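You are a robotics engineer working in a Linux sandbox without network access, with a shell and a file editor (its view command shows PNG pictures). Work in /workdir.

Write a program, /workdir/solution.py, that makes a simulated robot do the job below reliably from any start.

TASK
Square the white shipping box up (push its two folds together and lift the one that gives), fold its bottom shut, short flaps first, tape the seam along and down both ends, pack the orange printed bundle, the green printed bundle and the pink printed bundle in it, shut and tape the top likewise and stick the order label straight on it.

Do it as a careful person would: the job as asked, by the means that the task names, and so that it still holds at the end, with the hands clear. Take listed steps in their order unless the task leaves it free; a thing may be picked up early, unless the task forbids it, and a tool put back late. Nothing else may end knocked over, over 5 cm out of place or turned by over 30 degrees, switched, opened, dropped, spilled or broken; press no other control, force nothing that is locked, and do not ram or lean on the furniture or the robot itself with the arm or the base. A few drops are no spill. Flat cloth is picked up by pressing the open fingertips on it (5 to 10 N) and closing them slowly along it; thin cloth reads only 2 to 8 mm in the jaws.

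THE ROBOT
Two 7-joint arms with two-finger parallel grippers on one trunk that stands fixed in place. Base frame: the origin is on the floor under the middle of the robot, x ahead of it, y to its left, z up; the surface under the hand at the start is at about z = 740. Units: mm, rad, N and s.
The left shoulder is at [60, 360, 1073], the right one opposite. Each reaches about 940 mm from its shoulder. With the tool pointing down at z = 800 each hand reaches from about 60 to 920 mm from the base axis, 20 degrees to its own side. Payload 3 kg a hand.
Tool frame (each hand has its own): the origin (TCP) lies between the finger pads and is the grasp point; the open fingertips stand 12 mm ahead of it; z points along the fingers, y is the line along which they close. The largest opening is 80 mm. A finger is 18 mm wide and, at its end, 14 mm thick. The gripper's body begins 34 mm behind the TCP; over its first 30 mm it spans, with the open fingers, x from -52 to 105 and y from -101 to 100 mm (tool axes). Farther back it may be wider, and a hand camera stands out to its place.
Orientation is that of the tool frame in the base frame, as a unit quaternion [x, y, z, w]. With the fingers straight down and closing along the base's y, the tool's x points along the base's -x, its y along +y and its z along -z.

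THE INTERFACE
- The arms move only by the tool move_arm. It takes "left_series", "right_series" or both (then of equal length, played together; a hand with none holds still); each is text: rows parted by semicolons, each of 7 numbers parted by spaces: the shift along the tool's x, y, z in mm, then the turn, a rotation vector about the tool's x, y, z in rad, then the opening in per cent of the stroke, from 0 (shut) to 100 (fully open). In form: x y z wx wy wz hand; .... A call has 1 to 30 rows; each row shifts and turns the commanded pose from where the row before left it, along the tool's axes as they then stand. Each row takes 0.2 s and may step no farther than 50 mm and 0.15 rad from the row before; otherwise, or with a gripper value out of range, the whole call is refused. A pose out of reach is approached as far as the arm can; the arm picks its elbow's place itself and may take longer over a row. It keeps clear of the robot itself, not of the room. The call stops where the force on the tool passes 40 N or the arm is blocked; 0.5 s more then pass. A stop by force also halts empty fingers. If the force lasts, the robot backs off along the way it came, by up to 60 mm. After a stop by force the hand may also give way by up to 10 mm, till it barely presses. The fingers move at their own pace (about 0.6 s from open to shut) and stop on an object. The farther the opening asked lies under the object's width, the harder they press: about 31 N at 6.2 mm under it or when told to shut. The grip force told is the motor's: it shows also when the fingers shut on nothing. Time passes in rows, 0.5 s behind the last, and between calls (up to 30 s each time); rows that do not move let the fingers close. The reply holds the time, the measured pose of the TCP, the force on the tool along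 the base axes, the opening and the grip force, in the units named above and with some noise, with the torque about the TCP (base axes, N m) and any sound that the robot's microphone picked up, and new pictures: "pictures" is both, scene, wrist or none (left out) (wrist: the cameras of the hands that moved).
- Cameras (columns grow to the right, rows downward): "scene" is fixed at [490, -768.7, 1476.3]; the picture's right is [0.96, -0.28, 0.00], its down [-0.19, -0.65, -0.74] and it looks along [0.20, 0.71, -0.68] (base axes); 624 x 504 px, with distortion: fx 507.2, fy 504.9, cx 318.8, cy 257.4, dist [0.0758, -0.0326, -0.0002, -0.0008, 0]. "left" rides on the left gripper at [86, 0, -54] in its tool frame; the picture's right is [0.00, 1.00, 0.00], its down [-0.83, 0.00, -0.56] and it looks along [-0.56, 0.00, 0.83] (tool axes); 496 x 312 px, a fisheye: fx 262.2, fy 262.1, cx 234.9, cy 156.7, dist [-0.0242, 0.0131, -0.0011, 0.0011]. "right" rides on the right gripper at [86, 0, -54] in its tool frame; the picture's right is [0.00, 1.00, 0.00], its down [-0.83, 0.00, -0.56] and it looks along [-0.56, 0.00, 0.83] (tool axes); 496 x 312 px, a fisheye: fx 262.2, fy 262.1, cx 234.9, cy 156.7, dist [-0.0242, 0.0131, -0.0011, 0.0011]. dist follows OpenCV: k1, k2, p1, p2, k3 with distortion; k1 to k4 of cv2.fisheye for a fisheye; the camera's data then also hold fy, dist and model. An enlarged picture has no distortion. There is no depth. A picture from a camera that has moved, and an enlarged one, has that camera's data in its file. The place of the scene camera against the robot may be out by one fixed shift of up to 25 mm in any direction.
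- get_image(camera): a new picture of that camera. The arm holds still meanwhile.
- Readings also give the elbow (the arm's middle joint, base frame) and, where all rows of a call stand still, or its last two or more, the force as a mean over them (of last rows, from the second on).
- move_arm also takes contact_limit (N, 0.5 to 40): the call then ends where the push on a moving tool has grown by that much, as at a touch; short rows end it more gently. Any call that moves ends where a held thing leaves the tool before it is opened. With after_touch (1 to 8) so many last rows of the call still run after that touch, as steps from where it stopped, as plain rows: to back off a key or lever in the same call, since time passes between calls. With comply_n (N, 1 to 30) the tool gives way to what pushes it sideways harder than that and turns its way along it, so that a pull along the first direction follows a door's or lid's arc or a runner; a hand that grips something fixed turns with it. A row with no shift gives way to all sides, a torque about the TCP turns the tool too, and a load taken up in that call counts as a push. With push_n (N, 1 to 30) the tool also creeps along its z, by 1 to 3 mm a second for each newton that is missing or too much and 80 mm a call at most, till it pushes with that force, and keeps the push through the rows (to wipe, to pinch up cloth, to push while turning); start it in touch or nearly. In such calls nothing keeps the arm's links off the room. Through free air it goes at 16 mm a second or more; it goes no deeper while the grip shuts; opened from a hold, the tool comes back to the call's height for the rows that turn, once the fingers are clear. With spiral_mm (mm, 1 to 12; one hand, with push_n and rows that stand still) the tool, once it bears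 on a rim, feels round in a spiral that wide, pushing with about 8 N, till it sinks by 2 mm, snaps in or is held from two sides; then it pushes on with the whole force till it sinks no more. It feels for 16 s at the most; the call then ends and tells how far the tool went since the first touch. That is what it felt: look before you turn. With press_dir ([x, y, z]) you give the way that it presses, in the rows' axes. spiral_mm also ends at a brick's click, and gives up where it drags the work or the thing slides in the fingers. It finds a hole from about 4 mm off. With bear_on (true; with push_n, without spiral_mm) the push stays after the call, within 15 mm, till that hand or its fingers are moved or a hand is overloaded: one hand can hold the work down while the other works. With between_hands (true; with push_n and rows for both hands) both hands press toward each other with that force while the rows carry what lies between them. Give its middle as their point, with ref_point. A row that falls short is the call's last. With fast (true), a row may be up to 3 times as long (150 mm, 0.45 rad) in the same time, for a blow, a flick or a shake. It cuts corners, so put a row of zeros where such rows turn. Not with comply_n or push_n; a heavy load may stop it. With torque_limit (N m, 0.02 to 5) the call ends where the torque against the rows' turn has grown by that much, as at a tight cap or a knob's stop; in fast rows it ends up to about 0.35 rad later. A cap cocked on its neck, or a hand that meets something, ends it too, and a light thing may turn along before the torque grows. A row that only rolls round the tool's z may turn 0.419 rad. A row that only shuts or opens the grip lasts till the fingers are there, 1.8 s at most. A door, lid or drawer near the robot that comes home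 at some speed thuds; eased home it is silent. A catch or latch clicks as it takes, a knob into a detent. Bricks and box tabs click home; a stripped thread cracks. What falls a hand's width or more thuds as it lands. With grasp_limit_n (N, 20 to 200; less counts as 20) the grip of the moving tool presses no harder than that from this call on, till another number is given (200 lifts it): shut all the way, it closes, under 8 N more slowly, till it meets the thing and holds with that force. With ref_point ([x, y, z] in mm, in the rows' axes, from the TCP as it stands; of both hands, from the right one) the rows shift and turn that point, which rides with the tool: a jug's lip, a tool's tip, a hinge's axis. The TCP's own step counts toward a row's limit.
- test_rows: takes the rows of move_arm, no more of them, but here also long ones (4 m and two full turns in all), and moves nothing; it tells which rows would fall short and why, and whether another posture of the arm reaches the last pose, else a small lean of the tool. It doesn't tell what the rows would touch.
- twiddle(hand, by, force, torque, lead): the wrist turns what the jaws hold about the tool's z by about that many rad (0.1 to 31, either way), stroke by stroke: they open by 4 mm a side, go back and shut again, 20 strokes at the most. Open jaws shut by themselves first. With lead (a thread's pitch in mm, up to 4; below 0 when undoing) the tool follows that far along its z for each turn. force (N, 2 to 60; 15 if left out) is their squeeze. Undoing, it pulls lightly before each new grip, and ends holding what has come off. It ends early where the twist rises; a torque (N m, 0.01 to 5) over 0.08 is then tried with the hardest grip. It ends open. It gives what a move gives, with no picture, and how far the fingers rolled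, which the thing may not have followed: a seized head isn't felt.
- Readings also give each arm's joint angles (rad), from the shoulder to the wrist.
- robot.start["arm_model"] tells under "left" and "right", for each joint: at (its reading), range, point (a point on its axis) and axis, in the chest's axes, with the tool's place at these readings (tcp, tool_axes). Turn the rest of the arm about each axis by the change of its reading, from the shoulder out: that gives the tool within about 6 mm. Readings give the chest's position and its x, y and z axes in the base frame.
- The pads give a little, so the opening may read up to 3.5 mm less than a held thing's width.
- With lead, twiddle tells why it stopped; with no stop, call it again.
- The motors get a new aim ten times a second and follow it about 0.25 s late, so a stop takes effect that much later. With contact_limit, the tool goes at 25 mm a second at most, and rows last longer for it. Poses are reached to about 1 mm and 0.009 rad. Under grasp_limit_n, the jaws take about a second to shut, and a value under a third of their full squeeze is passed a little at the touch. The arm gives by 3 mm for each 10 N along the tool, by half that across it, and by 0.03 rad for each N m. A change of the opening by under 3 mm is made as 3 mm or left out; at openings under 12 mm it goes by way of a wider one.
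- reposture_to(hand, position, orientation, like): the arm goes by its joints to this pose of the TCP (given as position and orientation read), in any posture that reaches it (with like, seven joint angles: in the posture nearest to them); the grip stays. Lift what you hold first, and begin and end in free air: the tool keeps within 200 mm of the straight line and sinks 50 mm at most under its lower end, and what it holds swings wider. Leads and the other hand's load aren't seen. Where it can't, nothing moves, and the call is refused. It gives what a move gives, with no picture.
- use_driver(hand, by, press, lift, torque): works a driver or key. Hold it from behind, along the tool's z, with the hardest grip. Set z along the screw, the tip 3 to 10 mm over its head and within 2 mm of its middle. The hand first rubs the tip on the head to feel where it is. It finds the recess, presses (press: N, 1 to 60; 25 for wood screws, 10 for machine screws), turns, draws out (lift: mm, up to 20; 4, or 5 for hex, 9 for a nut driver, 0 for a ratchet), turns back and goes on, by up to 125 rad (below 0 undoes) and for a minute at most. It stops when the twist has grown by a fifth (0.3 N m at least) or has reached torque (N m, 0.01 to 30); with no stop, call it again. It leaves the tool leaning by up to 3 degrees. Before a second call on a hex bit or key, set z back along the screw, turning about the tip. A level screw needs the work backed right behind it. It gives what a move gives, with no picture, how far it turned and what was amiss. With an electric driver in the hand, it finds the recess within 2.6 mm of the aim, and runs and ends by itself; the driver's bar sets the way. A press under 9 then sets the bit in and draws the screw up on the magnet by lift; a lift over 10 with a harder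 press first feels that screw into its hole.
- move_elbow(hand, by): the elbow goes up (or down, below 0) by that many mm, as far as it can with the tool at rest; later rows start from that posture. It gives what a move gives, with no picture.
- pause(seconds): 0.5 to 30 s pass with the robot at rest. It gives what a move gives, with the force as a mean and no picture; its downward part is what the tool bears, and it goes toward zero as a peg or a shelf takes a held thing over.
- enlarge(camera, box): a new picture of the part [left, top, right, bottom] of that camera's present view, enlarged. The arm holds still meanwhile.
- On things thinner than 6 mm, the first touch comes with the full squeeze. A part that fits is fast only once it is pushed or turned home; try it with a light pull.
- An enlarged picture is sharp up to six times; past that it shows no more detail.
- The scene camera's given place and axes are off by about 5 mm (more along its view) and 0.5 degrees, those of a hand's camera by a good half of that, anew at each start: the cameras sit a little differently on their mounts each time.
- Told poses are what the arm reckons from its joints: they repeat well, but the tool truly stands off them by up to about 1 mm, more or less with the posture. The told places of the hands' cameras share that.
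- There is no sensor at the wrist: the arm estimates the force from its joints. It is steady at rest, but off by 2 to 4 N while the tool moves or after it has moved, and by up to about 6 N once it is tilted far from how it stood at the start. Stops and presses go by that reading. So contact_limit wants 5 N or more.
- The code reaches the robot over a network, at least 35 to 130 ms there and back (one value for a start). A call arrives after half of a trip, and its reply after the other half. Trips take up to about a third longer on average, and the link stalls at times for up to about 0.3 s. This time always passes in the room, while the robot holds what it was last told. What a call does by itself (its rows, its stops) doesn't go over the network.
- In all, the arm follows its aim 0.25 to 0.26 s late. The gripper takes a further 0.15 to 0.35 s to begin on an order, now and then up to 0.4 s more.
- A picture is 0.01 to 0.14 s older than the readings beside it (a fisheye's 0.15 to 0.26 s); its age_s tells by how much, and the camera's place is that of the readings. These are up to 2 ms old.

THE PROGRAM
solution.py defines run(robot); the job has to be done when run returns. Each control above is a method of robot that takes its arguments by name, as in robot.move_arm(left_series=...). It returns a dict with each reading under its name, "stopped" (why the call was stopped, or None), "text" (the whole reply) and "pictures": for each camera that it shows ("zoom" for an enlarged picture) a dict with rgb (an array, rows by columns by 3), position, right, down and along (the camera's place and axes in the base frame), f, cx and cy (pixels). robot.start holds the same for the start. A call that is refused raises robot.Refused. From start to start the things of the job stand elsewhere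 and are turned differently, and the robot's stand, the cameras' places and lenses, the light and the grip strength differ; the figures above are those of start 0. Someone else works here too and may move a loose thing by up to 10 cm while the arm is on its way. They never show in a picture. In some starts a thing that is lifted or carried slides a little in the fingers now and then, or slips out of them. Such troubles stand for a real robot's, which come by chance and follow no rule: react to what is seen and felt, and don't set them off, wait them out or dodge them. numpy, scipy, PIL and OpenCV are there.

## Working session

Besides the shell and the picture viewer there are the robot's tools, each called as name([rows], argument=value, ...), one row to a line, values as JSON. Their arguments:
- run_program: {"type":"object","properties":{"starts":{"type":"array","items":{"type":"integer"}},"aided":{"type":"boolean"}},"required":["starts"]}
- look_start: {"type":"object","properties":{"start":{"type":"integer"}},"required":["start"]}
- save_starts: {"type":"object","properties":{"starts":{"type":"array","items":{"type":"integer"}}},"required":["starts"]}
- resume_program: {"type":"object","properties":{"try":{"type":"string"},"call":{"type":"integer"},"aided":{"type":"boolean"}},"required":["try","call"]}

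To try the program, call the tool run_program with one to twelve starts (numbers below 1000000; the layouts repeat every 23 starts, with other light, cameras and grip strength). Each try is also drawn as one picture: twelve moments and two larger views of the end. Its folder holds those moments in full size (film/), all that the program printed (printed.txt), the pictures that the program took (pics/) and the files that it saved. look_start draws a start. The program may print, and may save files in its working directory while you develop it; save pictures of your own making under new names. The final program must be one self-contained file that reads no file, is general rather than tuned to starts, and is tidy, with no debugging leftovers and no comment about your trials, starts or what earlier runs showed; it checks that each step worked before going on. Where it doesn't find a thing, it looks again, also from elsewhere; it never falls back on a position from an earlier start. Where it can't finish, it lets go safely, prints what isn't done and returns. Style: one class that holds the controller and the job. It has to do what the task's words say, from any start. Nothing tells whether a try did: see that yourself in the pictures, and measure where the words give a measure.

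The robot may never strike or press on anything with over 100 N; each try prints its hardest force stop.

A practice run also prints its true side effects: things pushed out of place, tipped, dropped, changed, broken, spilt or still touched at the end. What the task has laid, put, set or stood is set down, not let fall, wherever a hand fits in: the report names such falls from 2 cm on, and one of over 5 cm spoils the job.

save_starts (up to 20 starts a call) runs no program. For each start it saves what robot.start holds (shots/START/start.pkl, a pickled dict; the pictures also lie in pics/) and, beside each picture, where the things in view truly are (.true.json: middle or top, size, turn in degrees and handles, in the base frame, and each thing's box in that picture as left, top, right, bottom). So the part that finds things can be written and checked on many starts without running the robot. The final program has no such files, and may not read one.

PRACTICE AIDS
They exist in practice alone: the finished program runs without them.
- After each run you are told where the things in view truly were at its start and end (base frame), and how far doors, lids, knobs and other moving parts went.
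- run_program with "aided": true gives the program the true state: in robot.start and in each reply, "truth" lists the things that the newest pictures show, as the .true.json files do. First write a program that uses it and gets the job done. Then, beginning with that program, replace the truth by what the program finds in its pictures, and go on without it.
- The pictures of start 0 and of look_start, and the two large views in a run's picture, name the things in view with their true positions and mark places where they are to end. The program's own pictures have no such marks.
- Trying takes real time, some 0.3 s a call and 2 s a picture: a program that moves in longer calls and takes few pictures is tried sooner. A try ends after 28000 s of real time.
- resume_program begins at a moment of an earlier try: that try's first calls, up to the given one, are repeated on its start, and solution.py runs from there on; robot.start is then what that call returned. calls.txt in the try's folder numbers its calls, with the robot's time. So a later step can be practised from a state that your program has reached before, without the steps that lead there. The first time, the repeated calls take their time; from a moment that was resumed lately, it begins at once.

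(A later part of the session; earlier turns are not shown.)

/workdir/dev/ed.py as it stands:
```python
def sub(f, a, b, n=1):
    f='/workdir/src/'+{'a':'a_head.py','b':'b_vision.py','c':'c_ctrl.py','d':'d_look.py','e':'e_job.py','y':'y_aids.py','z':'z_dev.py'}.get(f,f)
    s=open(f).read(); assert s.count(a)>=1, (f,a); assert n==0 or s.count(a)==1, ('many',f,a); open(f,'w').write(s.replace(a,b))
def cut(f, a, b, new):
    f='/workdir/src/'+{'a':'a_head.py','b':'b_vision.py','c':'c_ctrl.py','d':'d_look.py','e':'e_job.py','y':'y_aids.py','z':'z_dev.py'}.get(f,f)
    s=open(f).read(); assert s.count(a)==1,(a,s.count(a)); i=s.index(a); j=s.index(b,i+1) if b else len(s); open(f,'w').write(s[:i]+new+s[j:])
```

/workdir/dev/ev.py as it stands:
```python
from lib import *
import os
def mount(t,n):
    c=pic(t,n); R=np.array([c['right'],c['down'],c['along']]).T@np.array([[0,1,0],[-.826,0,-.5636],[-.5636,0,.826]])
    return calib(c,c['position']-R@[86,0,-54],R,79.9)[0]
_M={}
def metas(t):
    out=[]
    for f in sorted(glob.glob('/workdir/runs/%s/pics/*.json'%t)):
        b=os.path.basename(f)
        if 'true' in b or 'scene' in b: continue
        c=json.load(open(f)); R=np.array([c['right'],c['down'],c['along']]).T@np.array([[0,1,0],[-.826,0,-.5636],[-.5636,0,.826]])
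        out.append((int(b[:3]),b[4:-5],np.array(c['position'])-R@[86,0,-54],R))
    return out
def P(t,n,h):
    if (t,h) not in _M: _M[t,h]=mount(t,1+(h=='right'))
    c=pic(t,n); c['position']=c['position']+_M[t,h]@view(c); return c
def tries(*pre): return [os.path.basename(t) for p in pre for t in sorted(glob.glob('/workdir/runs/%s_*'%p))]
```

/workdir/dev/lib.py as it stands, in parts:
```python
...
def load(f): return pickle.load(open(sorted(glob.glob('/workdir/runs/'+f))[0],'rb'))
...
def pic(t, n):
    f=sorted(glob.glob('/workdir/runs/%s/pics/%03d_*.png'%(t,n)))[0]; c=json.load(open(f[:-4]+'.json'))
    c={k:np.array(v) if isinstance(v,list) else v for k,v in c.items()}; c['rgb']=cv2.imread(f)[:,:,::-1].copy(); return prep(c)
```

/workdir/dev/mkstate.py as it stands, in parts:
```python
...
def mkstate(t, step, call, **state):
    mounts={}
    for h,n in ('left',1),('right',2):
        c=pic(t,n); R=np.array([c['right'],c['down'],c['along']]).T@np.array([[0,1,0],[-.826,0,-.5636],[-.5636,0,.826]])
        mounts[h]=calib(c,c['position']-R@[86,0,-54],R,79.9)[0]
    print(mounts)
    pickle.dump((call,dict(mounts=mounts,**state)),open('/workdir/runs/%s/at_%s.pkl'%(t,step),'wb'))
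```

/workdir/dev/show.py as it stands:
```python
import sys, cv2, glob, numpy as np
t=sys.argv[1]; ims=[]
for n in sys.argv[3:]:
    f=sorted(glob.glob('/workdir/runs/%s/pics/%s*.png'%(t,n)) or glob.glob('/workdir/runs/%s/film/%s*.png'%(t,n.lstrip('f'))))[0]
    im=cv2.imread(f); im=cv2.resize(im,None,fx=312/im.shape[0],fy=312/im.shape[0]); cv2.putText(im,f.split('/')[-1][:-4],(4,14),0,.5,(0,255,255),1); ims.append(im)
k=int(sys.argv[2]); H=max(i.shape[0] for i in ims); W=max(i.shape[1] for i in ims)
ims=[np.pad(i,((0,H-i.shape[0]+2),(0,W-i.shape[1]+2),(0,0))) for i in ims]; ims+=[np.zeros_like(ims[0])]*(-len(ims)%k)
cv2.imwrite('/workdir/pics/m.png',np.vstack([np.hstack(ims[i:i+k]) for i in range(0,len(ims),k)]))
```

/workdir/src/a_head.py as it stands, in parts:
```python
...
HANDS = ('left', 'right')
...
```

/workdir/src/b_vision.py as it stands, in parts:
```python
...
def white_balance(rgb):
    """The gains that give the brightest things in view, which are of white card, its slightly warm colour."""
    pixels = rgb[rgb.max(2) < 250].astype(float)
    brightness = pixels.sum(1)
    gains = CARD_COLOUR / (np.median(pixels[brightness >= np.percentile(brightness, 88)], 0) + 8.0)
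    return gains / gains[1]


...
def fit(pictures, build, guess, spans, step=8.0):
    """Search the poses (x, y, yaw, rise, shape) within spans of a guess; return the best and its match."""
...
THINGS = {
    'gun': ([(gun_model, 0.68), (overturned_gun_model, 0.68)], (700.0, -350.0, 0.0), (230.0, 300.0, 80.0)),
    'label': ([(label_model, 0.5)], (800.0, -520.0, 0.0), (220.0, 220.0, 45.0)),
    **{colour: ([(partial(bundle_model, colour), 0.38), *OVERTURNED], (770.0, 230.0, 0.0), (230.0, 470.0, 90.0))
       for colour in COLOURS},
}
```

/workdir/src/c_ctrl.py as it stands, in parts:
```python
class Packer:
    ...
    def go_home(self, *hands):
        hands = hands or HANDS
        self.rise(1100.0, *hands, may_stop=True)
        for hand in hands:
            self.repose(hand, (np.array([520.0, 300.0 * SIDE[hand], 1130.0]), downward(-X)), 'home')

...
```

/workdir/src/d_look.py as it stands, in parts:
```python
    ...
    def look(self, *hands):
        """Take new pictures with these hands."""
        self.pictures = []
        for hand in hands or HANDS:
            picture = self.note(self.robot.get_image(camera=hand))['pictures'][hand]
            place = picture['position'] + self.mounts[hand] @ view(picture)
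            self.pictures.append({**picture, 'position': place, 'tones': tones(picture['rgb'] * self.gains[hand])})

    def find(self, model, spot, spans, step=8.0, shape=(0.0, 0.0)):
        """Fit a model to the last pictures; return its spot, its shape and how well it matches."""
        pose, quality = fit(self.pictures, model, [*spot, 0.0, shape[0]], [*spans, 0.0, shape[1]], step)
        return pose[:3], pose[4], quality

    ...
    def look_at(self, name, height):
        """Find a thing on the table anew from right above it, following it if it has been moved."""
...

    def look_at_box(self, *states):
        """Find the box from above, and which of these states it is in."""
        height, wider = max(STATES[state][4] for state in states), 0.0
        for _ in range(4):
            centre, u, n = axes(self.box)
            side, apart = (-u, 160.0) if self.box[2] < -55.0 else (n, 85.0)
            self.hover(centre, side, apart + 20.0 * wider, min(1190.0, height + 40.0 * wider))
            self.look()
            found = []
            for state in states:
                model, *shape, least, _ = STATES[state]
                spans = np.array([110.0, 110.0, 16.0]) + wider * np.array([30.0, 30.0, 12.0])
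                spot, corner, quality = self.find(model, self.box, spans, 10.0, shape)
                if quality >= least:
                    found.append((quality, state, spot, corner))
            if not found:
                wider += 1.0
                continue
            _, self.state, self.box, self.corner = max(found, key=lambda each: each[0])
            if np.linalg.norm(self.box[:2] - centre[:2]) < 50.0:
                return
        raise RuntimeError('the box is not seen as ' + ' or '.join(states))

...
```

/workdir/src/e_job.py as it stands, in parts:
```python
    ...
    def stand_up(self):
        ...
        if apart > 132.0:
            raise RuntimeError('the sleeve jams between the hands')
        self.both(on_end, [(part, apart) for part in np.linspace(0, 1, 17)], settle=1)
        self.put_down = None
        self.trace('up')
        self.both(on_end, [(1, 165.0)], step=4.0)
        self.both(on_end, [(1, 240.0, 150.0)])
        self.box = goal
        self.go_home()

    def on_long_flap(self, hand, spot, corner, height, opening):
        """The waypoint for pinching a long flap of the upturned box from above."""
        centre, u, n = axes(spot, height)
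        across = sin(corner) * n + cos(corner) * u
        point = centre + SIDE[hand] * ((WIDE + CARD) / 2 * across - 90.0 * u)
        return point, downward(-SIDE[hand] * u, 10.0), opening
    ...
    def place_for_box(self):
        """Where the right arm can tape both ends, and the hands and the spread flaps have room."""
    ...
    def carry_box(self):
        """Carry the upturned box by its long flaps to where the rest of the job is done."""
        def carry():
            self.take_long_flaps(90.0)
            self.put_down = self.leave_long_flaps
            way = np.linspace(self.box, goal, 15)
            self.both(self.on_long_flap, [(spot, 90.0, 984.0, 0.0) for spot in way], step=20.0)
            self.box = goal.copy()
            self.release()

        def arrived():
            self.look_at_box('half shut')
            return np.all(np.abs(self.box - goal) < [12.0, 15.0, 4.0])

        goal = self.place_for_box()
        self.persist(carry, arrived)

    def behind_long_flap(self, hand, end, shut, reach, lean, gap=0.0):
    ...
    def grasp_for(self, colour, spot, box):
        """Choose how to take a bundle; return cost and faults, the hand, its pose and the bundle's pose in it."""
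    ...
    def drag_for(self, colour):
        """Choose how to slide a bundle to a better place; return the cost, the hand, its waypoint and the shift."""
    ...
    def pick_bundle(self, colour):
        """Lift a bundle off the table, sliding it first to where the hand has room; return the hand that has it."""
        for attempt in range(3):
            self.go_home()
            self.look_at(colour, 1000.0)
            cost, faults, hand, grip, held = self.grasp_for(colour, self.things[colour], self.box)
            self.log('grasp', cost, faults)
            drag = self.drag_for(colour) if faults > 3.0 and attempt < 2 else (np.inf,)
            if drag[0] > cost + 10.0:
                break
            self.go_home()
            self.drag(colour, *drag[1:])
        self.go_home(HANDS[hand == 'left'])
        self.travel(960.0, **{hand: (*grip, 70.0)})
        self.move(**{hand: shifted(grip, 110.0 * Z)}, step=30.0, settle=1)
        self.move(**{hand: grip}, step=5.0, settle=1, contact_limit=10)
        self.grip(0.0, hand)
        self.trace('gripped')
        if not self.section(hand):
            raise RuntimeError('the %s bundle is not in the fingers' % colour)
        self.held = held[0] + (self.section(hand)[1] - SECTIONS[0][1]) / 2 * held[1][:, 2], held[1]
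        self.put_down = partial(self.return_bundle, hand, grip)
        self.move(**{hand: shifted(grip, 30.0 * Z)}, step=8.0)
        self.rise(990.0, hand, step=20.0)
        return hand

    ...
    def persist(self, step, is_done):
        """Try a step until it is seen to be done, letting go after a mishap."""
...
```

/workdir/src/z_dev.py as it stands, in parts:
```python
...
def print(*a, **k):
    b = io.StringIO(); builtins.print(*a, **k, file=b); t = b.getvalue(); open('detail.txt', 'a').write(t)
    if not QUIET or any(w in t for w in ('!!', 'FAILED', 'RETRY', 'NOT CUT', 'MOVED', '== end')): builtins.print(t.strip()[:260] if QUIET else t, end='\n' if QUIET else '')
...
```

```bash
cd /workdir/dev && cat lib.py | head -40; cat > tmp_a.py <<'E'
from ev import *
t='120_start209'
for n,h,p,R in metas(t):
    if h!='left' or n<5: continue
    c=P(t,n,h)
    out=[]
    for col,g in ('orange',(747,253,-5)),('green',(800,330,5)),('pink',(821,405,0)):
        pose,q=fit([c],partial(bundle_model,col),[*g,0,0],[80,80,16,0,0],8.)
        out.append('%s %s %.2f'%(col,np.round(pose[:3]),q))
    print(n,np.round(p),out)
E
python3 tmp_a.py; python3 show.py 120_start209 2 216 283
```

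```text
import glob, pickle, json, time, sys
src=''.join(open(f).read() for f in sorted(glob.glob('/workdir/src/[a-x]_*.py')))
exec(compile(src,'src','exec'))
np.set_printoptions(precision=2, suppress=True, linewidth=200)
def shot(i):
    s=pickle.load(open(f'/workdir/shots/{i}/start.pkl','rb')); T={}
    for cam in ('scene','left','right'):
        j=json.load(open(f'/workdir/shots/{i}/pics/000_{cam}.true.json'))
        for t in (j if isinstance(j,list) else j['things']): T[t['name']]=t
    return s,T
def ortho(c, spot, z, hu, hn, k=2., tone=None):
    o,u,n=axes(spot,z)
    a=np.arange(-hu,hu,1/k); b=np.arange(hn,-hn,-1/k)
    P=o+a[None,:,None]*u+b[:,None,None]*n
    x,y=project(c,P)
    return cv2.remap(c['rgb'] if tone is None else c['tones'][tone],x.astype(np.float32),y.astype(np.float32),cv2.INTER_CUBIC)
def load(f): return pickle.load(open(sorted(glob.glob('/workdir/runs/'+f))[0],'rb'))
def ticks(im,k=2.):
    im=np.ascontiguousarray(im[:,:,::-1]); h,w=im.shape[:2]
    for a in range(-300,301,10):
        L=12 if a%50==0 else 5
        cv2.line(im,(int(w/2+a*k),0),(int(w/2+a*k),L),(0,255,255),1); cv2.line(im,(0,int(h/2+a*k)),(L,int(h/2+a*k)),(0,255,255),1)
    cv2.drawMarker(im,(w//2,h//2),(0,255,255),cv2.MARKER_CROSS,8)
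    return im
def mont(ims,k,out='/workdir/pics/m.png'):
    H=max(i.shape[0] for i in ims); W=max(i.shape[1] for i in ims)
    ims=[np.pad(i,((0,H-i.shape[0]+2),(0,W-i.shape[1]+2),(0,0))) for i in ims]; ims+=[np.zeros_like(ims[0])]*(-len(ims)%k)
    cv2.imwrite(out,np.vstack([np.hstack(ims[i:i+k]) for i in range(0,len(ims),k)]))
def prep(c, off=None):
    c=dict(c); c['tones']=tones(c['rgb']); c['position']=np.array(c['position'],float)
    if off is not None: c['position']=c['position']+np.array([c['right'],c['down'],c['along']]).T@off
    return c
def calib(c, p, R, w):
    c=prep(c); yaw=bearing(-R[:,0])
    pose,q=fit([c],lambda _:pads_model(w),[p[0],p[1],yaw,p[2],0],[10,10,0,10,0],2.0)
    d=p-pose[[0,1,3]]
    return np.array([c['right'],c['down'],c['along']])@d,q
def calibs(s):
    return {h:calib(s['pictures'][h],np.array(s[h+'_position']),Rotation.from_quat(s[h+'_orientation']).as_matrix(),s[h+'_width']) for h in HANDS}
def draw(c,model,pose,k=1):
6 [ 521.  300. 1132.] ['orange [748. 250.  -5.] 0.86', 'green [791. 333.   4.] 0.92', 'pink [821. 402.   0.] 0.98']
10 [ 519.  300. 1132.] ['orange [748. 250.  -5.] 0.87', 'green [790. 333.   5.] 0.92', 'pink [821. 402.   0.] 0.98']
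14 [ 725.  140. 1031.] ['orange [746. 251.  -3.] 0.19', 'green [862. 244.  -2.] 0.07', 'pink [697. 286. -41.] 0.00']
24 [ 606.  140. 1033.] ['orange [746. 253.  -5.] 0.37', 'green [793. 248.  -5.] 0.13', 'pink [900. 318. -23.] 0.02']
34 [ 605.  122. 1031.] ['orange [745. 252.  -3.] 0.25', 'green [884. 248.   0.] 0.09', 'pink [697. 281. -43.] 0.00']
53 [ 605.  140. 1101.] ['orange [746. 252.  -6.] 0.35', 'green [850. 244.  -3.] 0.11', 'pink [709. 294. -36.] 0.01']
77 [ 625.  151. 1171.] ['orange [746. 253.  -5.] 0.42', 'green [790. 248.  -5.] 0.13', 'pink [898. 317. -18.] 0.03']
87 [ 624.  145. 1172.] ['orange [745. 251.  -3.] 0.31', 'green [852. 245.  -2.] 0.10', 'pink [708. 294. -35.] 0.00']
102 [ 675.   33. 1172.] ['orange [657. 152. -16.] 0.00', 'green [676. 206. -38.] 0.00', 'pink [697. 281. -43.] 0.00']
181 [ 674.   29. 1101.] ['orange [655. 158. -27.] 0.01', 'green [676. 206. -38.] 0.00', 'pink [697. 281. -43.] 0.00']
201 [ 676.   30. 1103.] ['orange [659. 151.  -1.] 0.00', 'green [676. 206. -38.] 0.00', 'pink [697. 281. -43.] 0.00']
210 [ 678.   28. 1093.] ['orange [653. 156. -36.] 0.01', 'green [676. 206. -38.] 0.00', 'pink [697. 281. -43.] 0.00']
216 [ 697.  247. 1001.] ['orange [748. 252.  -5.] 0.96', 'green [791. 334.   5.] 0.97', 'pink [821. 403.   0.] 0.99']
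228 [ 675.   25. 1092.] ['orange [667. 158. -39.] 0.00', 'green [676. 206. -38.] 0.00', 'pink [697. 281. -43.] 0.00']
235 [ 698.  251. 1002.] ['orange [749. 251.  -5.] 0.96', 'green [829. 315.   5.] 0.96', 'pink [823. 402.   0.] 0.99']
247 [ 676.   26. 1091.] ['orange [656. 160. -33.] 0.02', 'green [676. 206. -38.] 0.00', 'pink [697. 281. -43.] 0.00']
253 [ 697.  251. 1001.] ['orange [748. 251.  -5.] 0.95', 'green [827. 315.   5.] 0.95', 'pink [821. 402.   0.] 0.99']
265 [ 676.   27. 1092.] ['orange [652. 162. -37.] 0.01', 'green [676. 206. -38.] 0.00', 'pink [697. 281. -43.] 0.00']
271 [ 695.  250. 1000.] ['orange [749. 251.  -5.] 0.96', 'green [830. 315.   5.] 0.95', 'pink [821. 404.   0.] 0.92']
283 [ 676.   26. 1090.] ['orange [652. 147. -20.] 0.01', 'green [676. 206. -38.] 0.00', 'pink [697. 281. -43.] 0.00']
```

View /workdir/pics/m.png

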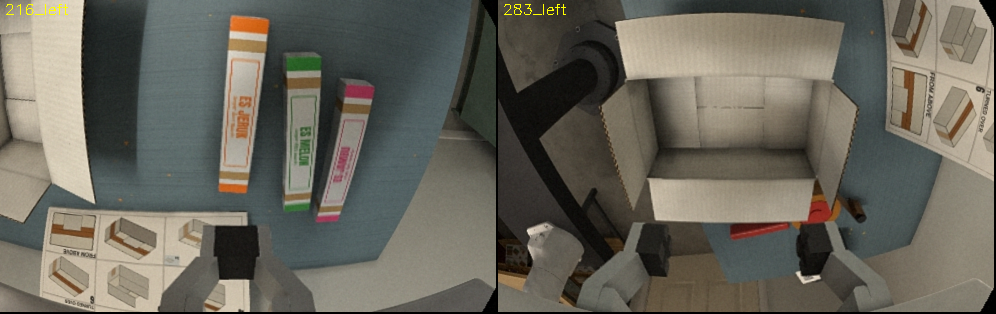

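```bash
cd /workdir/dev && cat > tmp_e.py <<'E'
from ed import *
sub('d','''    def look_at_box(self, *states):
''','''    def follow_things(self):
        """Note where the last pictures clearly show the loose things, in case they have been moved."""
        for name in self.things.keys() - {'label'}:
            ((model, _), *_), _, (*_, swivel) = THINGS[name]
            spot, _, quality = self.find(model, self.things[name], (112.0, 112.0, swivel))
            self.log('follow', name, spot, quality)
            if quality > 0.75:
                self.things[name] = spot

    def look_at_box(self, *states):
''')
sub('e','''            self.look_at(colour, 1000.0)
''','''            self.look_at(colour, 1000.0)
            self.follow_things()
''')
sub('e','''        goal = self.place_for_box()
        self.persist(carry, arrived)
''','''        self.go_home()
        self.look()
        self.follow_things()
        self.look_at_box('half shut')
        goal = self.place_for_box()
        self.persist(carry, arrived)
''')
E
python3 tmp_e.py; cat > tmp_a.py <<'E'
from ev import *
class R: 
    start={'left_position':[0,0,0],'right_position':[0,0,0],'left_orientation':[0,0,0,1],'right_orientation':[0,0,0,1]}
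class D(Packer):
    def log(s,*a): print(*a)
p=D(R())
p.things={'orange':np.array([748,251,-5.]),'green':np.array([790,333,5.]),'pink':np.array([821,402,0.]),'gun':np.array([748,-307,5.]),'label':np.array([797,-504,15.])}
p.box=np.array([659,-57,-12.]); p.table_edge=535.
p.pictures=[P('120_start209',235,'left')]
t=time.time(); p.follow_things(); print(time.time()-t)
g=p.grasp_for('orange',p.things['orange'],p.box); print(g[:3],g[3][0])
d=p.drag_for('orange'); print(d[:2],d[2][0],d[3])
p.pictures=[P('120_start209',6,'left'),P('120_start209',7,'right')]
t=time.time(); p.follow_things(); print(time.time()-t)
E
python3 tmp_a.py; cat mkstate.py | head -30; cat mk.py | head -50
```

```text
follow gun [ 591.6 -463.4  -93. ] 0.0
follow green [829.4  314.6    4.77] 0.9575939178466797
follow pink [822.8  402.4    0.23] 0.9931920369466146
follow orange [749. 251.  -5.] 0.9570304870605468
1.0444800853729248
(np.float64(37.69732610386316), np.float64(0.0), 'left') [682.17 256.85 763.82]
(np.float64(41.21384562210069), 'left') [646.29 259.99 781.92] [-49.81   4.36   0.  ]
follow gun [ 657.4 -336.     5. ] 0.8477140857327369
follow green [791.   332.2    4.77] 0.5828578313191731
follow pink [819.4  401.     0.34] 0.703960927327474
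follow orange [747.6  249.6   -5.34] 0.7488793055216472
1.6574697494506836
from lib import *
def mkstate(t, step, call, **state):
    mounts={}
    for h,n in ('left',1),('right',2):
        c=pic(t,n); R=np.array([c['right'],c['down'],c['along']]).T@np.array([[0,1,0],[-.826,0,-.5636],[-.5636,0,.826]])
        mounts[h]=calib(c,c['position']-R@[86,0,-54],R,79.9)[0]
    print(mounts)
    pickle.dump((call,dict(mounts=mounts,**state)),open('/workdir/runs/%s/at_%s.pkl'%(t,step),'wb'))
import sys, glob, pickle
# usage: mk.py [stop=..] [resume=try:step] [trace=0/1] [aids=0/1]
o = dict(a.split('=') for a in sys.argv[1:])
src = ''.join(open(f).read() for f in sorted(glob.glob('/workdir/src/[a-x]_*.py')))
res = tuple(o['resume'].split(':')) if 'resume' in o else None
dev = open('/workdir/src/z_dev.py').read().replace('#AIDS', open('/workdir/src/y_aids.py').read() + open('/workdir/src/y_exp.py').read())
src += '\nRESUME = %r\nSTOP = %r\nTRACE = %s\nGUNLOG = %s\nQUIET = %s\n' % (res, o.get('stop'), o.get('trace', '0'), o.get('gunlog', '0'), o.get('quiet', '0')) + open('/workdir/dev/steps.py').read() + dev
open('/workdir/solution.py', 'w').write(src); compile(src, 'solution.py', 'exec')
if res: print('resume', res[0], 'call', pickle.load(open('/workdir/runs/%s/at_%s.pkl' % res, 'rb'))[0])
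```

```bash
cd /workdir/dev && cat > tmp_e.py <<'E'
from ed import *
sub('e','''        self.go_home()
        self.look()
        self.follow_things()
''','''        self.go_home()
        for hand in HANDS:
            self.look(hand)
            self.follow_things()
''')
E
python3 tmp_e.py; cat ../src/z_dev.py steps.py; python3 - <<'E'
import pickle,glob
f=sorted(glob.glob('/workdir/runs/119_start85/at_orange.pkl'))[0]
c,s=pickle.load(open(f,'rb')); print(c); print({k:(v if k!='pictures' else len(v)) for k,v in s.items()})
E
```

```text
import pickle, os, inspect
VERBOSE = 0
import builtins, io
def print(*a, **k):
    b = io.StringIO(); builtins.print(*a, **k, file=b); t = b.getvalue(); open('detail.txt', 'a').write(t)
    if not QUIET or any(w in t for w in ('!!', 'FAILED', 'RETRY', 'NOT CUT', 'MOVED', '== end')): builtins.print(t.strip()[:260] if QUIET else t, end='\n' if QUIET else '')
np.set_printoptions(precision=1, suppress=True, linewidth=200)
class Proxy:
    def __init__(s, robot, n): s.r, s.n, s.Refused, s.start = robot, n, robot.Refused, robot.start
    def __getattr__(s, name):
        f = getattr(s.r, name)
        def g(**k):
            s.n += 1
            return f(**k)
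        return g
def brief(truth):
    o = []
    for t in truth:
        n = t['name']
        if n == 'white shipping box': o.insert(0, 'BOX%s y%.0f t%.0f' % ([int(v) for v in t['centre']], t['yaw'], t['tilt']))
        elif 'now' in t: o.append(''.join(w[0] for w in n.split()[3:]).replace('bw', 'Bw') + '=%.0f' % t['now'])
    return ' '.join(sorted(o))
class Dev(Packer):
    k = 0; T = {}; margin = {}
    def note(s, reply):
        r = super().note(reply)
        if 'truth' in reply: s.T = {**s.T, **{t['name']: t for t in reply['truth']}}; s.seen = reply['truth']
        lo, hi = np.array([-2.86,-1.73,-2.86,0.1,-2.86,-0.58,-3.65]), np.array([2.86,1.73,2.86,3.04,2.86,3.12,2.08])
        for h in HANDS:
            if h + '_joint angles' in reply:
                q = np.array(reply[h + '_joint angles']); m = np.minimum(q - lo, hi - q)
                if m.min() < s.margin.get(h, (9,))[0]: s.margin[h] = (round(float(m.min()), 2), 'j%d' % (m.argmin() + 1), s.robot.n)
        if reply.get('stopped') and 'changed' not in reply['stopped'] or 'out of reach' in reply['text']: print('  !! call', s.robot.n, reply.get('stopped'), [t[:200] for t in reply['text'].split('\n') if 'out of reach' in t])
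        with open('log.txt', 'a') as f: f.write('%d t%.0f %s %s | %s\n' % (s.robot.n, s.reading['time'], [x.function for x in inspect.stack()[1:6] if x.function not in ('move', 'both', 'note')][0], ' | '.join(' '.join(('%s f%s w%.0f j%s' % (s.pose(h)[0].round().astype(int), s.force(h), s.width(h), np.array(s.reading[h + '_joint angles']))).split()) for h in HANDS), reply.get('heard') or ''))
        if 'thud' in str(reply.get('heard')): print('  !! thud at', s.robot.n)
        return r
    def move(s, *a, **k):
        ok = super().move(*a, **k)
        for h in HANDS:
            d = s.pose(h)[0] - s.aim[h][0]; e = np.degrees(Rotation.from_matrix(s.pose(h)[1].T @ s.aim[h][1]).magnitude())
            if np.linalg.norm(d) > 4 + 0.8 * np.linalg.norm(s.force(h)) or e > 4: print('  ?? call', s.robot.n, h, d, '%.1f deg' % e, s.force(h), repr(s.reading['text'][:VERBOSE]))
        if GUNLOG and s.held is not None and s.width('right') > 15 and s.width('right') < 30:
            s.T = {}; s.note(s.robot.get_image(camera='scene')); s.gun_in_hand(True)
        return ok
    def log(s, *a): print('', *['%.2f' % v if isinstance(v, (float, np.floating)) else getattr(getattr(v, 'func', v), '__name__', v) for v in a], end=';')
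    def show(s, tag):
        o = [tag, '#%d' % s.robot.n, 't=%.0f' % s.reading['time']]
        for h in HANDS: o.append('%s%s f%s w%.0f' % (h[0].upper(), np.round(s.pose(h)[0]).astype(int), s.force(h), s.width(h)) + ' j%.1f,%.1f,%.1f' % tuple(s.reading[h + '_joint angles'][4:]))
        print(' '.join(' '.join(o).split()), s.heard[-30:])
    def trace(s, tag, pic=None):
        if TRACE or pic: s.show(tag)
        if TRACE > 1 if pic is None else pic:
            rep = s.note(s.robot.get_image(camera='scene')); s.k += 1
            cv2.imwrite('s%02d_%s.png' % (s.k, tag), rep['pictures']['scene']['rgb'][:, :, ::-1])
            if 'truth' in rep: print('     ', brief(rep['truth']))
#AIDS
def run(robot):
    first, n = 0, 0
    if RESUME:
        n, d = pickle.load(open('/workdir/runs/%s/at_%s.pkl' % RESUME, 'rb')); first = [a for a, *_ in STEPS].index(RESUME[1])
    p = Dev(Proxy(robot, n))
    if RESUME:
        p.__dict__.update(d); p.reading.update(robot.start)
        for h in HANDS:
            if np.linalg.norm(p.pose(h)[0] - p.aim[h][0]) > 3 + 0.45 * np.linalg.norm(p.force(h)): print('resync', h); p.aim[h] = p.pose(h)
    for name, fn in STEPS[first:]:
        pickle.dump((p.robot.n, {k: v for k, v in p.__dict__.items() if k not in ('robot', 'pictures', 'put_down')}), open('at_%s.pkl' % name, 'wb'))
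        print('==', name, p.robot.n, *['%s%s' % (h[0], m) for h, m in p.margin.items() if m[0] < 0.1]); p.margin = {}
        if name == STOP: return
        try: fn(p)
        except (RuntimeError, robot.Refused) as e:
            import traceback
            print('FAILED', e, [(f.name, f.lineno) for f in traceback.extract_tb(e.__traceback__)][1:]); p.trace('failed', True); print([p.reading[h + '_joint angles'] for h in HANDS]); return
    print('== end', p.robot.n, p.margin)
NAMES = 'survey open tip short carry tape1 flip splay orange green pink shorts tape2 label home'.split()
STEPS = [(name, lambda s, i=i: s.steps()[i][1]()) for i, name in enumerate(NAMES)]
180
{'reading': {'stopped': None, 'text': 'taken', 'time': 481.9, 'left_position': [714.4, -11.0, 1091.4], 'left_orientation': [0.802, 0.597, 0.001, -0.001], 'left_contact_force': [-0.6, -0.8, 0.1], 'left_ft_torque': [0.11, -0.2, -0.04], 'left_width': 0.0, 'left_gripper_force': 32.7, 'left_joint angles': [0.288, 0.778, 0.435, 0.909, -0.302, 1.504, -1.234], 'left_elbow': [314.0, 248.9, 1244.9], 'right_position': [666.1, -171.6, 1091.7], 'right_orientation': [-0.596, 0.803, 0.0, 0.0], 'right_contact_force': [-1.2, 2.0, -1.7], 'right_ft_torque': [-0.24, -0.21, -0.05], 'right_width': 0.0, 'right_gripper_force': 31.3, 'right_joint angles': [0.23, 0.253, 0.079, 1.682, -0.021, 1.208, -0.963], 'right_elbow': [213.0, -316.9, 1358.1], 'chest position': [0.1, 0.1, 1073.1], 'chest axes': [[1.0, 0.0, 0.0], [0.0, 1.0, 0.0], [0.0, 0.0, 1.0]], 'truth': [{'name': 'white shipping box', 'centre': [666.0, -171.0, 787.0], 'size': [270.0, 91.0, 4.0], 'yaw': 163.0, 'tilt': 90, 'foot_top_z': [742.0, 833.0]}, {'name': 'orange printed bundle', 'centre': [783.0, 159.0, 754.0], 'size': [245.0, 42.0, 28.0], 'yaw': 5.0, 'tilt': 0, 'foot_top_z':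 [740.0, 768.0]}, {'name': 'white shipping box inside', 'top': [689.0, -92.0, 748.0], 'size': [258.0, 148.0], 'yaw': 163.0}, {'name': 'green printed bundle', 'centre': [763.0, 240.0, 754.0], 'size': [245.0, 42.0, 28.0], 'yaw': 176.0, 'tilt': 0, 'foot_top_z': [740.0, 768.0]}, {'name': 'pink printed bundle', 'centre': [922.0, 374.0, 754.0], 'size': [245.0, 42.0, 28.0], 'yaw': -167.0, 'tilt': 0, 'foot_top_z': [740.0, 768.0]}, {'name': 'order label', 'centre': [768.0, -615.0, 815.0], 'size': [76.0, 114.0, 0.0], 'yaw': -70.0, 'tilt': 0, 'foot_top_z': [814.0, 816.0]}, {'name': 'white shipping box back top flap', 'centre': [723.0, 24.0, 842.0], 'handles': [[732.0, 55.0, 850.0]], 'moves': 'turns', 'axis': [0.96, -0.29, 0.0], 'pivot': [712.0, -13.0, 833.0], 'now': -76.5, 'shut_open': [90.0, 0.0]}, {'name': 'white shipping box front top flap', 'centre': [654.0, -209.0, 841.0], 'handles': [[645.0, -239.0, 847.0]], 'moves': 'turns', 'axis': [-0.96, 0.29, 0.0], 'pivot': [666.0, -171.0, 833.0], 'now': -78.8, 'shut_open': [90.0, 0.0]}, {'name': 'white shipping box left top flap', 'centre': [820.0, -131.0, 870.0], 'handles': [[820.0, -131.0, 902.0]], 'moves': 'turns', 'axis': [-0.28, -0.96, 0.0], 'pivot': [820.0, -131.0, 829.0], 'now': 0.0, 'shut_open': [90.0, 0.0]}, {'name': 'white shipping box right top flap', 'centre': [558.0, -53.0, 870.0], 'handles': [[558.0, -53.0, 902.0]], 'moves': 'turns', 'axis': [0.28, 0.96, 0.0], 'pivot': [558.0, -53.0, 829.0], 'now': 0.0, 'shut_open': [90.0, 0.0]}, {'name': 'white shipping box back wall', 'centre': [712.0, -13.0, 787.0], 'moves': 'turns', 'axis': [0.0, 0.0, -1.0], 'pivot': [582.0, 23.0, 787.0], 'now': 90.4, 'shut_open': [90.0, 0.0]}, {'name': 'white shipping box left wall', 'centre': [820.0, -131.0, 787.0], 'moves': 'turns', 'axis': [0.0, 0.0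, -1.0], 'pivot': [841.0, -54.0, 787.0], 'now': 89.6, 'shut_open': [90.0, 0.0]}, {'name': 'white shipping box right wall', 'centre': [558.0, -53.0, 787.0], 'moves': 'turns', 'axis': [0.0, 0.0, -1.0], 'pivot': [537.0, -130.0, 787.0], 'now': 89.6, 'shut_open': [90.0, 0.0]}, {'name': 'white shipping box front bottom flap', 'centre': [678.0, -132.0, 742.0], 'handles': [[729.0, -113.0, 742.0]], 'moves': 'turns', 'axis': [0.96, -0.29, 0.0], 'pivot': [666.0, -171.0, 742.0], 'now': 90.4, 'shut_open': [90.0, 0.0]}, {'name': 'white shipping box back bottom flap', 'centre': [700.0, -52.0, 742.0], 'handles': [[649.0, -71.0, 742.0]], 'moves': 'turns', 'axis': [-0.96, 0.29, 0.0], 'pivot': [712.0, -13.0, 742.0], 'now': 90.3, 'shut_open': [90.0, 0.0]}, {'name': 'white shipping box left bottom flap', 'centre': [781.0, -120.0, 747.0], 'handles': [[757.0, -86.0, 748.0]], 'moves': 'turns', 'axis': [0.28, 0.96, 0.0], 'pivot': [820.0, -131.0, 746.0], 'now': 92.0, 'shut_open': [90.0, 0.0]}], 'pictures': {'right': {'position': array([ 642. , -253.9, 1145.3]), 'right': array([-9.571e-01,  2.895e-01,  6.000e-04]), 'down': array([0.2398, 0.792 , 0.5613]), 'along': array([ 0.1621,  0.5374, -0.8276]), 'f': 262.2, 'cx': 234.9, 'cy': 156.7, 'fy': 262.1, 'dist': array([-0.0242,  0.0131, -0.0011,  0.0011]), 'model': 'fisheye', 'age_s': 0.255, 'rgb': array([[[ 81,  48,  21],
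        [ 83,  47,  16],
        [101,  57,  17],
        ...,
        [  0,   0,   0],
        [  0,   0,   0],
        [  0,   0,   0]],

       [[ 80,  47,  19],
        [ 81,  45,  14],
        [101,  57,  18],
        ...,
        [  0,   0,   0],
        [  0,   0,   0],
        [  0,   0,   0]],

       [[ 80,  47,  20],
        [ 79,  44,  13],
        [ 97,  53,  14],
        ...,
        [  0,   0,   0],
        [  1,   1,   1],
        [  0,   0,   0]],

       ...,

       [[105,  94,  81],
        [107,  96,  82],
        [106,  96,  81],
        ...,
        [  0,   0,   0],
        [  0,   0,   0],
        [  0,   1,   0]],

       [[105,  94,  81],
        [106,  95,  82],
        [106,  95,  81],
        ...,
        [  0,   0,   0],
        [  0,   0,   0],
        [  1,   1,   1]],

       [[106,  96,  81],
        [107,  96,  83],
        [107,  95,  82],
        ...,
        [  0,   0,   0],
        [  1,   0,   1],
        [  2,   1,   1]]], shape=(312, 496, 3), dtype=uint8)}}, 'arm_model': {'left': {'at': [0.30334, -0.12357, 0.08971, 2.35742, 0.01431, 0.90757, 0.3831], 'range': [[-2.86234, 2.86234], [-1.72788, 1.72788], [-2.86234, 2.86234], [0.10472, 3.03687], [-2.86234, 2.86234], [-0.57596, 3.12414], [-3.64774, 2.07694]], 'point': [[60.0, 360.0, 0.0], [60.0, 360.0, 0.0], [22.8, 371.6, 313.6], [98.4, 340.2, 323.7], [425.6, 206.9, 152.2], [425.6, 206.9, 152.2], [507.2, 173.9, 45.1]], 'axis': [[0.0, 0.0, -1.0], [0.2987, 0.9543, 0.0], [0.1176, -0.0368, -0.9924], [0.3824, 0.9239, 0.011], [-0.7305, 0.295, 0.6159], [0.3743, 0.9273, -0.0002], [0.0004, 0.0, 1.0]], 'slides': [False, False, False, False, False, False, False], 'tcp': [507.1, 173.9, -54.9], 'tool_axes': [[-1.0, 0.0005, 0.0004], [0.0005, 1.0, 0.0], [-0.0004, 0.0, -1.0]]}, 'right': {'at': [0.2159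, -0.09023, 0.08884, 2.44294, 0.01047, 0.78819, 0.29618], 'range': [[-2.86234, 2.86234], [-1.72788, 1.72788], [-2.86234, 2.86234], [0.10472, 3.03687], [-2.86234, 2.86234], [-0.57596, 3.12414], [-3.64774, 2.07694]], 'point': [[60.0, -360.0, 0.0], [60.0, -360.0, 0.0], [32.2, -366.1, 314.7], [110.5, -341.4, 322.1], [426.4, -244.0, 110.0], [426.4, -244.0, 110.0], [510.6, -218.2, 3.0]], 'axis': [[0.0, 0.0, 1.0], [-0.2143, 0.9768, 0.0], [-0.0881, -0.0193, 0.9959], [-0.2997, 0.954, -0.008], [0.6784, 0.2072, -0.7048], [-0.2927, 0.9562, -0.0006], [0.0006, -0.0004, -1.0]], 'slides': [False, False, False, False, False, False, False], 'tcp': [510.7, -218.3, -97.0], 'tool_axes': [[-1.0, -0.0009, -0.0006], [-0.0009, 1.0, -0.0004], [0.0006, -0.0004, -1.0]]}}, 'taken': '', "left joints allow a turn about the tool's z of": [2.443, -0.175], "right joints allow a turn about the tool's z of": [0.349, -2.793], 'left_mean force': [1.67, 3.31, 9.27], 'right_mean force': [-1.45, -2.02, 8.65], 'stopped in row 8 (right hand)': "the force on the tool changed by as much as was asked; the commanded pose now lies on the row's line, as far along as the tool got", 'heard': 'snap'}, 'aim': {'left': (array([ 714.4,  -11. , 1091.4]), array([[ 2.87043662e-01,  9.57917468e-01,  2.46215784e-04],
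       [ 9.57916027e-01, -2.87043662e-01,  1.67943032e-03],
       [ 1.67943032e-03, -2.46215784e-04, -9.99998559e-01]])), 'right': (array([ 666.1, -171.6, 1091.7]), array([[-2.88651907e-01, -9.57434111e-01, -1.30686234e-17],
       [-9.57434111e-01,  2.88651907e-01, -5.51545695e-18],
       [-9.06893287e-18, -1.09070322e-17, -1.00000000e+00]]))}, 'opening': {'left': 0.0, 'right': 0.0}, 'heard': '', 'mounts': {'left': array([ 0.6563  , -0.753405,  3.59757 ]), 'right': array([ 1.35918 , -3.305885,  3.79523 ])}, 'gains': {'left': array([1.01843137, 1.        , 0.99642458]), 'right': array([0.99590698, 1.        , 1.01558011])}, 'things': {'gun': array([ 799.67412652, -425.2640338 ,   -6.30110296]), 'label': array([ 768.        , -616.4       ,   19.09405991]), 'orange': array([781.4       , 156.6       ,   4.87857224]), 'green': array([761.        , 236.        ,  -4.53820673]), 'pink': array([918.6       , 370.6       ,  12.70697885])}, 'overturned': {'gun': False, 'label': False, 'orange': False, 'green': False, 'pink': False}, 'gun_place': array([ 802.07412652, -425.6640338 ,   -6.13528446]), 'table_edge': np.float64(576.6), 'box': array([688.6       , -92.        , -16.52165201]), 'corner': np.float64(76.125), 'state': 'spread', 'held': None, 'margin': {'left': (0.76, 'j2', 176), 'right': (1.07, 'j4', 177)}, 'T': {'white shipping box': {'name': 'white shipping box', 'centre': [666.0, -171.0, 787.0], 'size': [270.0, 91.0, 4.0], 'yaw': 163.0, 'tilt': 90, 'foot_top_z': [742.0, 833.0]}, 'orange printed bundle': {'name': 'orange printed bundle', 'centre': [783.0, 159.0, 754.0], 'size': [245.0, 42.0, 28.0], 'yaw': 5.0, 'tilt': 0, 'foot_top_z': [740.0, 768.0]}, 'white shipping box inside': {'name': 'white shipping box inside', 'top': [689.0, -92.0, 748.0], 'size': [258.0, 148.0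], 'yaw': 163.0}, 'green printed bundle': {'name': 'green printed bundle', 'centre': [763.0, 240.0, 754.0], 'size': [245.0, 42.0, 28.0], 'yaw': 176.0, 'tilt': 0, 'foot_top_z': [740.0, 768.0]}, 'pink printed bundle': {'name': 'pink printed bundle', 'centre': [922.0, 374.0, 754.0], 'size': [245.0, 42.0, 28.0], 'yaw': -167.0, 'tilt': 0, 'foot_top_z': [740.0, 768.0]}, 'order label': {'name': 'order label', 'centre': [768.0, -615.0, 815.0], 'size': [76.0, 114.0, 0.0], 'yaw': -70.0, 'tilt': 0, 'foot_top_z': [814.0, 816.0]}, 'white shipping box back top flap': {'name': 'white shipping box back top flap', 'centre': [723.0, 24.0, 842.0], 'handles': [[732.0, 55.0, 850.0]], 'moves': 'turns', 'axis': [0.96, -0.29, 0.0], 'pivot': [712.0, -13.0, 833.0], 'now': -76.5, 'shut_open': [90.0, 0.0]}, 'white shipping box front top flap': {'name': 'white shipping box front top flap', 'centre': [654.0, -209.0, 841.0], 'handles': [[645.0, -239.0, 847.0]], 'moves': 'turns', 'axis': [-0.96, 0.29, 0.0], 'pivot': [666.0, -171.0, 833.0], 'now': -78.8, 'shut_open': [90.0, 0.0]}, 'white shipping box left top flap': {'name': 'white shipping box left top flap', 'centre': [820.0, -131.0, 870.0], 'handles': [[820.0, -131.0, 902.0]], 'moves': 'turns', 'axis': [-0.28, -0.96, 0.0], 'pivot': [820.0, -131.0, 829.0], 'now': 0.0, 'shut_open': [90.0, 0.0]}, 'white shipping box right top flap': {'name': 'white shipping box right top flap', 'centre': [558.0, -53.0, 870.0], 'handles': [[558.0, -53.0, 902.0]], 'moves': 'turns', 'axis': [0.28, 0.96, 0.0], 'pivot': [558.0, -53.0, 829.0], 'now': 0.0, 'shut_open': [90.0, 0.0]}, 'white shipping box back wall': {'name': 'white shipping box back wall', 'centre': [712.0, -13.0, 787.0], 'moves': 'turns', 'axis': [0.0, 0.0, -1.0], 'pivot': [582.0, 23.0, 787.0], 'now': 90.4, 'shut_open':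 [90.0, 0.0]}, 'white shipping box left wall': {'name': 'white shipping box left wall', 'centre': [820.0, -131.0, 787.0], 'moves': 'turns', 'axis': [0.0, 0.0, -1.0], 'pivot': [841.0, -54.0, 787.0], 'now': 89.6, 'shut_open': [90.0, 0.0]}, 'white shipping box right wall': {'name': 'white shipping box right wall', 'centre': [558.0, -53.0, 787.0], 'moves': 'turns', 'axis': [0.0, 0.0, -1.0], 'pivot': [537.0, -130.0, 787.0], 'now': 89.6, 'shut_open': [90.0, 0.0]}, 'white shipping box front bottom flap': {'name': 'white shipping box front bottom flap', 'centre': [678.0, -132.0, 742.0], 'handles': [[729.0, -113.0, 742.0]], 'moves': 'turns', 'axis': [0.96, -0.29, 0.0], 'pivot': [666.0, -171.0, 742.0], 'now': 90.4, 'shut_open': [90.0, 0.0]}, 'white shipping box back bottom flap': {'name': 'white shipping box back bottom flap', 'centre': [700.0, -52.0, 742.0], 'handles': [[649.0, -71.0, 742.0]], 'moves': 'turns', 'axis': [-0.96, 0.29, 0.0], 'pivot': [712.0, -13.0, 742.0], 'now': 90.3, 'shut_open': [90.0, 0.0]}, 'white shipping box left bottom flap': {'name': 'white shipping box left bottom flap', 'centre': [781.0, -120.0, 747.0], 'handles': [[757.0, -86.0, 748.0]], 'moves': 'turns', 'axis': [0.28, 0.96, 0.0], 'pivot': [820.0, -131.0, 746.0], 'now': 92.0, 'shut_open': [90.0, 0.0]}}, 'seen': [{'name': 'white shipping box', 'centre': [666.0, -171.0, 787.0], 'size': [270.0, 91.0, 4.0], 'yaw': 163.0, 'tilt': 90, 'foot_top_z': [742.0, 833.0]}, {'name': 'orange printed bundle', 'centre': [783.0, 159.0, 754.0], 'size': [245.0, 42.0, 28.0], 'yaw': 5.0, 'tilt': 0, 'foot_top_z': [740.0, 768.0]}, {'name': 'white shipping box inside', 'top': [689.0, -92.0, 748.0], 'size': [258.0, 148.0], 'yaw': 163.0}, {'name': 'green printed bundle', 'centre': [763.0, 240.0, 754.0], 'size': [245.0, 42.0, 28.0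], 'yaw': 176.0, 'tilt': 0, 'foot_top_z': [740.0, 768.0]}, {'name': 'pink printed bundle', 'centre': [922.0, 374.0, 754.0], 'size': [245.0, 42.0, 28.0], 'yaw': -167.0, 'tilt': 0, 'foot_top_z': [740.0, 768.0]}, {'name': 'order label', 'centre': [768.0, -615.0, 815.0], 'size': [76.0, 114.0, 0.0], 'yaw': -70.0, 'tilt': 0, 'foot_top_z': [814.0, 816.0]}, {'name': 'white shipping box back top flap', 'centre': [723.0, 24.0, 842.0], 'handles': [[732.0, 55.0, 850.0]], 'moves': 'turns', 'axis': [0.96, -0.29, 0.0], 'pivot': [712.0, -13.0, 833.0], 'now': -76.5, 'shut_open': [90.0, 0.0]}, {'name': 'white shipping box front top flap', 'centre': [654.0, -209.0, 841.0], 'handles': [[645.0, -239.0, 847.0]], 'moves': 'turns', 'axis': [-0.96, 0.29, 0.0], 'pivot': [666.0, -171.0, 833.0], 'now': -78.8, 'shut_open': [90.0, 0.0]}, {'name': 'white shipping box left top flap', 'centre': [820.0, -131.0, 870.0], 'handles': [[820.0, -131.0, 902.0]], 'moves': 'turns', 'axis': [-0.28, -0.96, 0.0], 'pivot': [820.0, -131.0, 829.0], 'now': 0.0, 'shut_open': [90.0, 0.0]}, {'name': 'white shipping box right top flap', 'centre': [558.0, -53.0, 870.0], 'handles': [[558.0, -53.0, 902.0]], 'moves': 'turns', 'axis': [0.28, 0.96, 0.0], 'pivot': [558.0, -53.0, 829.0], 'now': 0.0, 'shut_open': [90.0, 0.0]}, {'name': 'white shipping box back wall', 'centre': [712.0, -13.0, 787.0], 'moves': 'turns', 'axis': [0.0, 0.0, -1.0], 'pivot': [582.0, 23.0, 787.0], 'now': 90.4, 'shut_open': [90.0, 0.0]}, {'name': 'white shipping box left wall', 'centre': [820.0, -131.0, 787.0], 'moves': 'turns', 'axis': [0.0, 0.0, -1.0], 'pivot': [841.0, -54.0, 787.0], 'now': 89.6, 'shut_open': [90.0, 0.0]}, {'name': 'white shipping box right wall', 'centre': [558.0, -53.0, 787.0], 'moves': 'turns', 'axis': [0.0, 0.0, -1.0], 'pivot': [537.0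, -130.0, 787.0], 'now': 89.6, 'shut_open': [90.0, 0.0]}, {'name': 'white shipping box front bottom flap', 'centre': [678.0, -132.0, 742.0], 'handles': [[729.0, -113.0, 742.0]], 'moves': 'turns', 'axis': [0.96, -0.29, 0.0], 'pivot': [666.0, -171.0, 742.0], 'now': 90.4, 'shut_open': [90.0, 0.0]}, {'name': 'white shipping box back bottom flap', 'centre': [700.0, -52.0, 742.0], 'handles': [[649.0, -71.0, 742.0]], 'moves': 'turns', 'axis': [-0.96, 0.29, 0.0], 'pivot': [712.0, -13.0, 742.0], 'now': 90.3, 'shut_open': [90.0, 0.0]}, {'name': 'white shipping box left bottom flap', 'centre': [781.0, -120.0, 747.0], 'handles': [[757.0, -86.0, 748.0]], 'moves': 'turns', 'axis': [0.28, 0.96, 0.0], 'pivot': [820.0, -131.0, 746.0], 'now': 92.0, 'shut_open': [90.0, 0.0]}], 'k': 18, 'qs': ['0.94', '0.36'], 'last': array([-9.98540269e-01,  8.81514514e-03,  3.13368335e+00, -1.19420990e-03,
       -1.89729453e-01, -2.73238924e-01])}
```

```bash
cd /workdir/dev && cat > tmp_a.py <<'E'
from mkstate import *
from ev import *
t='120_start209'
c=pic(t,6); c2=pic(t,7)
mkstate(t,'orange',196,things={'orange':np.array([748,250,-5.]),'green':np.array([790,333,5.]),'pink':np.array([821,402,0.]),'gun':np.array([655,-336,5.]),'label':np.array([797,-504,15.])},
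 box=np.array([659,-57,-12.]),table_edge=535.,state='spread',corner=77.,gun_place=np.array([657,-336,5.]),overturned=dict(gun=False),gains={'left':white_balance(c['rgb']),'right':white_balance(c2['rgb'])},opening={'left':0.,'right':0.})
print(fit([P(t,10,'left'),P(t,11,'right')],table_model,[550,0,0,0,0],[90,0,0,0,0]))
E
python3 tmp_a.py; cd ..; python3 dev/mk.py resume=120_start209:orange stop=shorts quiet=0
```

```text
{'left': array([-0.35,  0.58, -3.96]), 'right': array([2.  , 0.22, 0.57])}
(array([528.4,   0. ,   0. ,   0. ,   0. ]), np.float64(0.9717131824028201))
resume 120_start209 call 196
```

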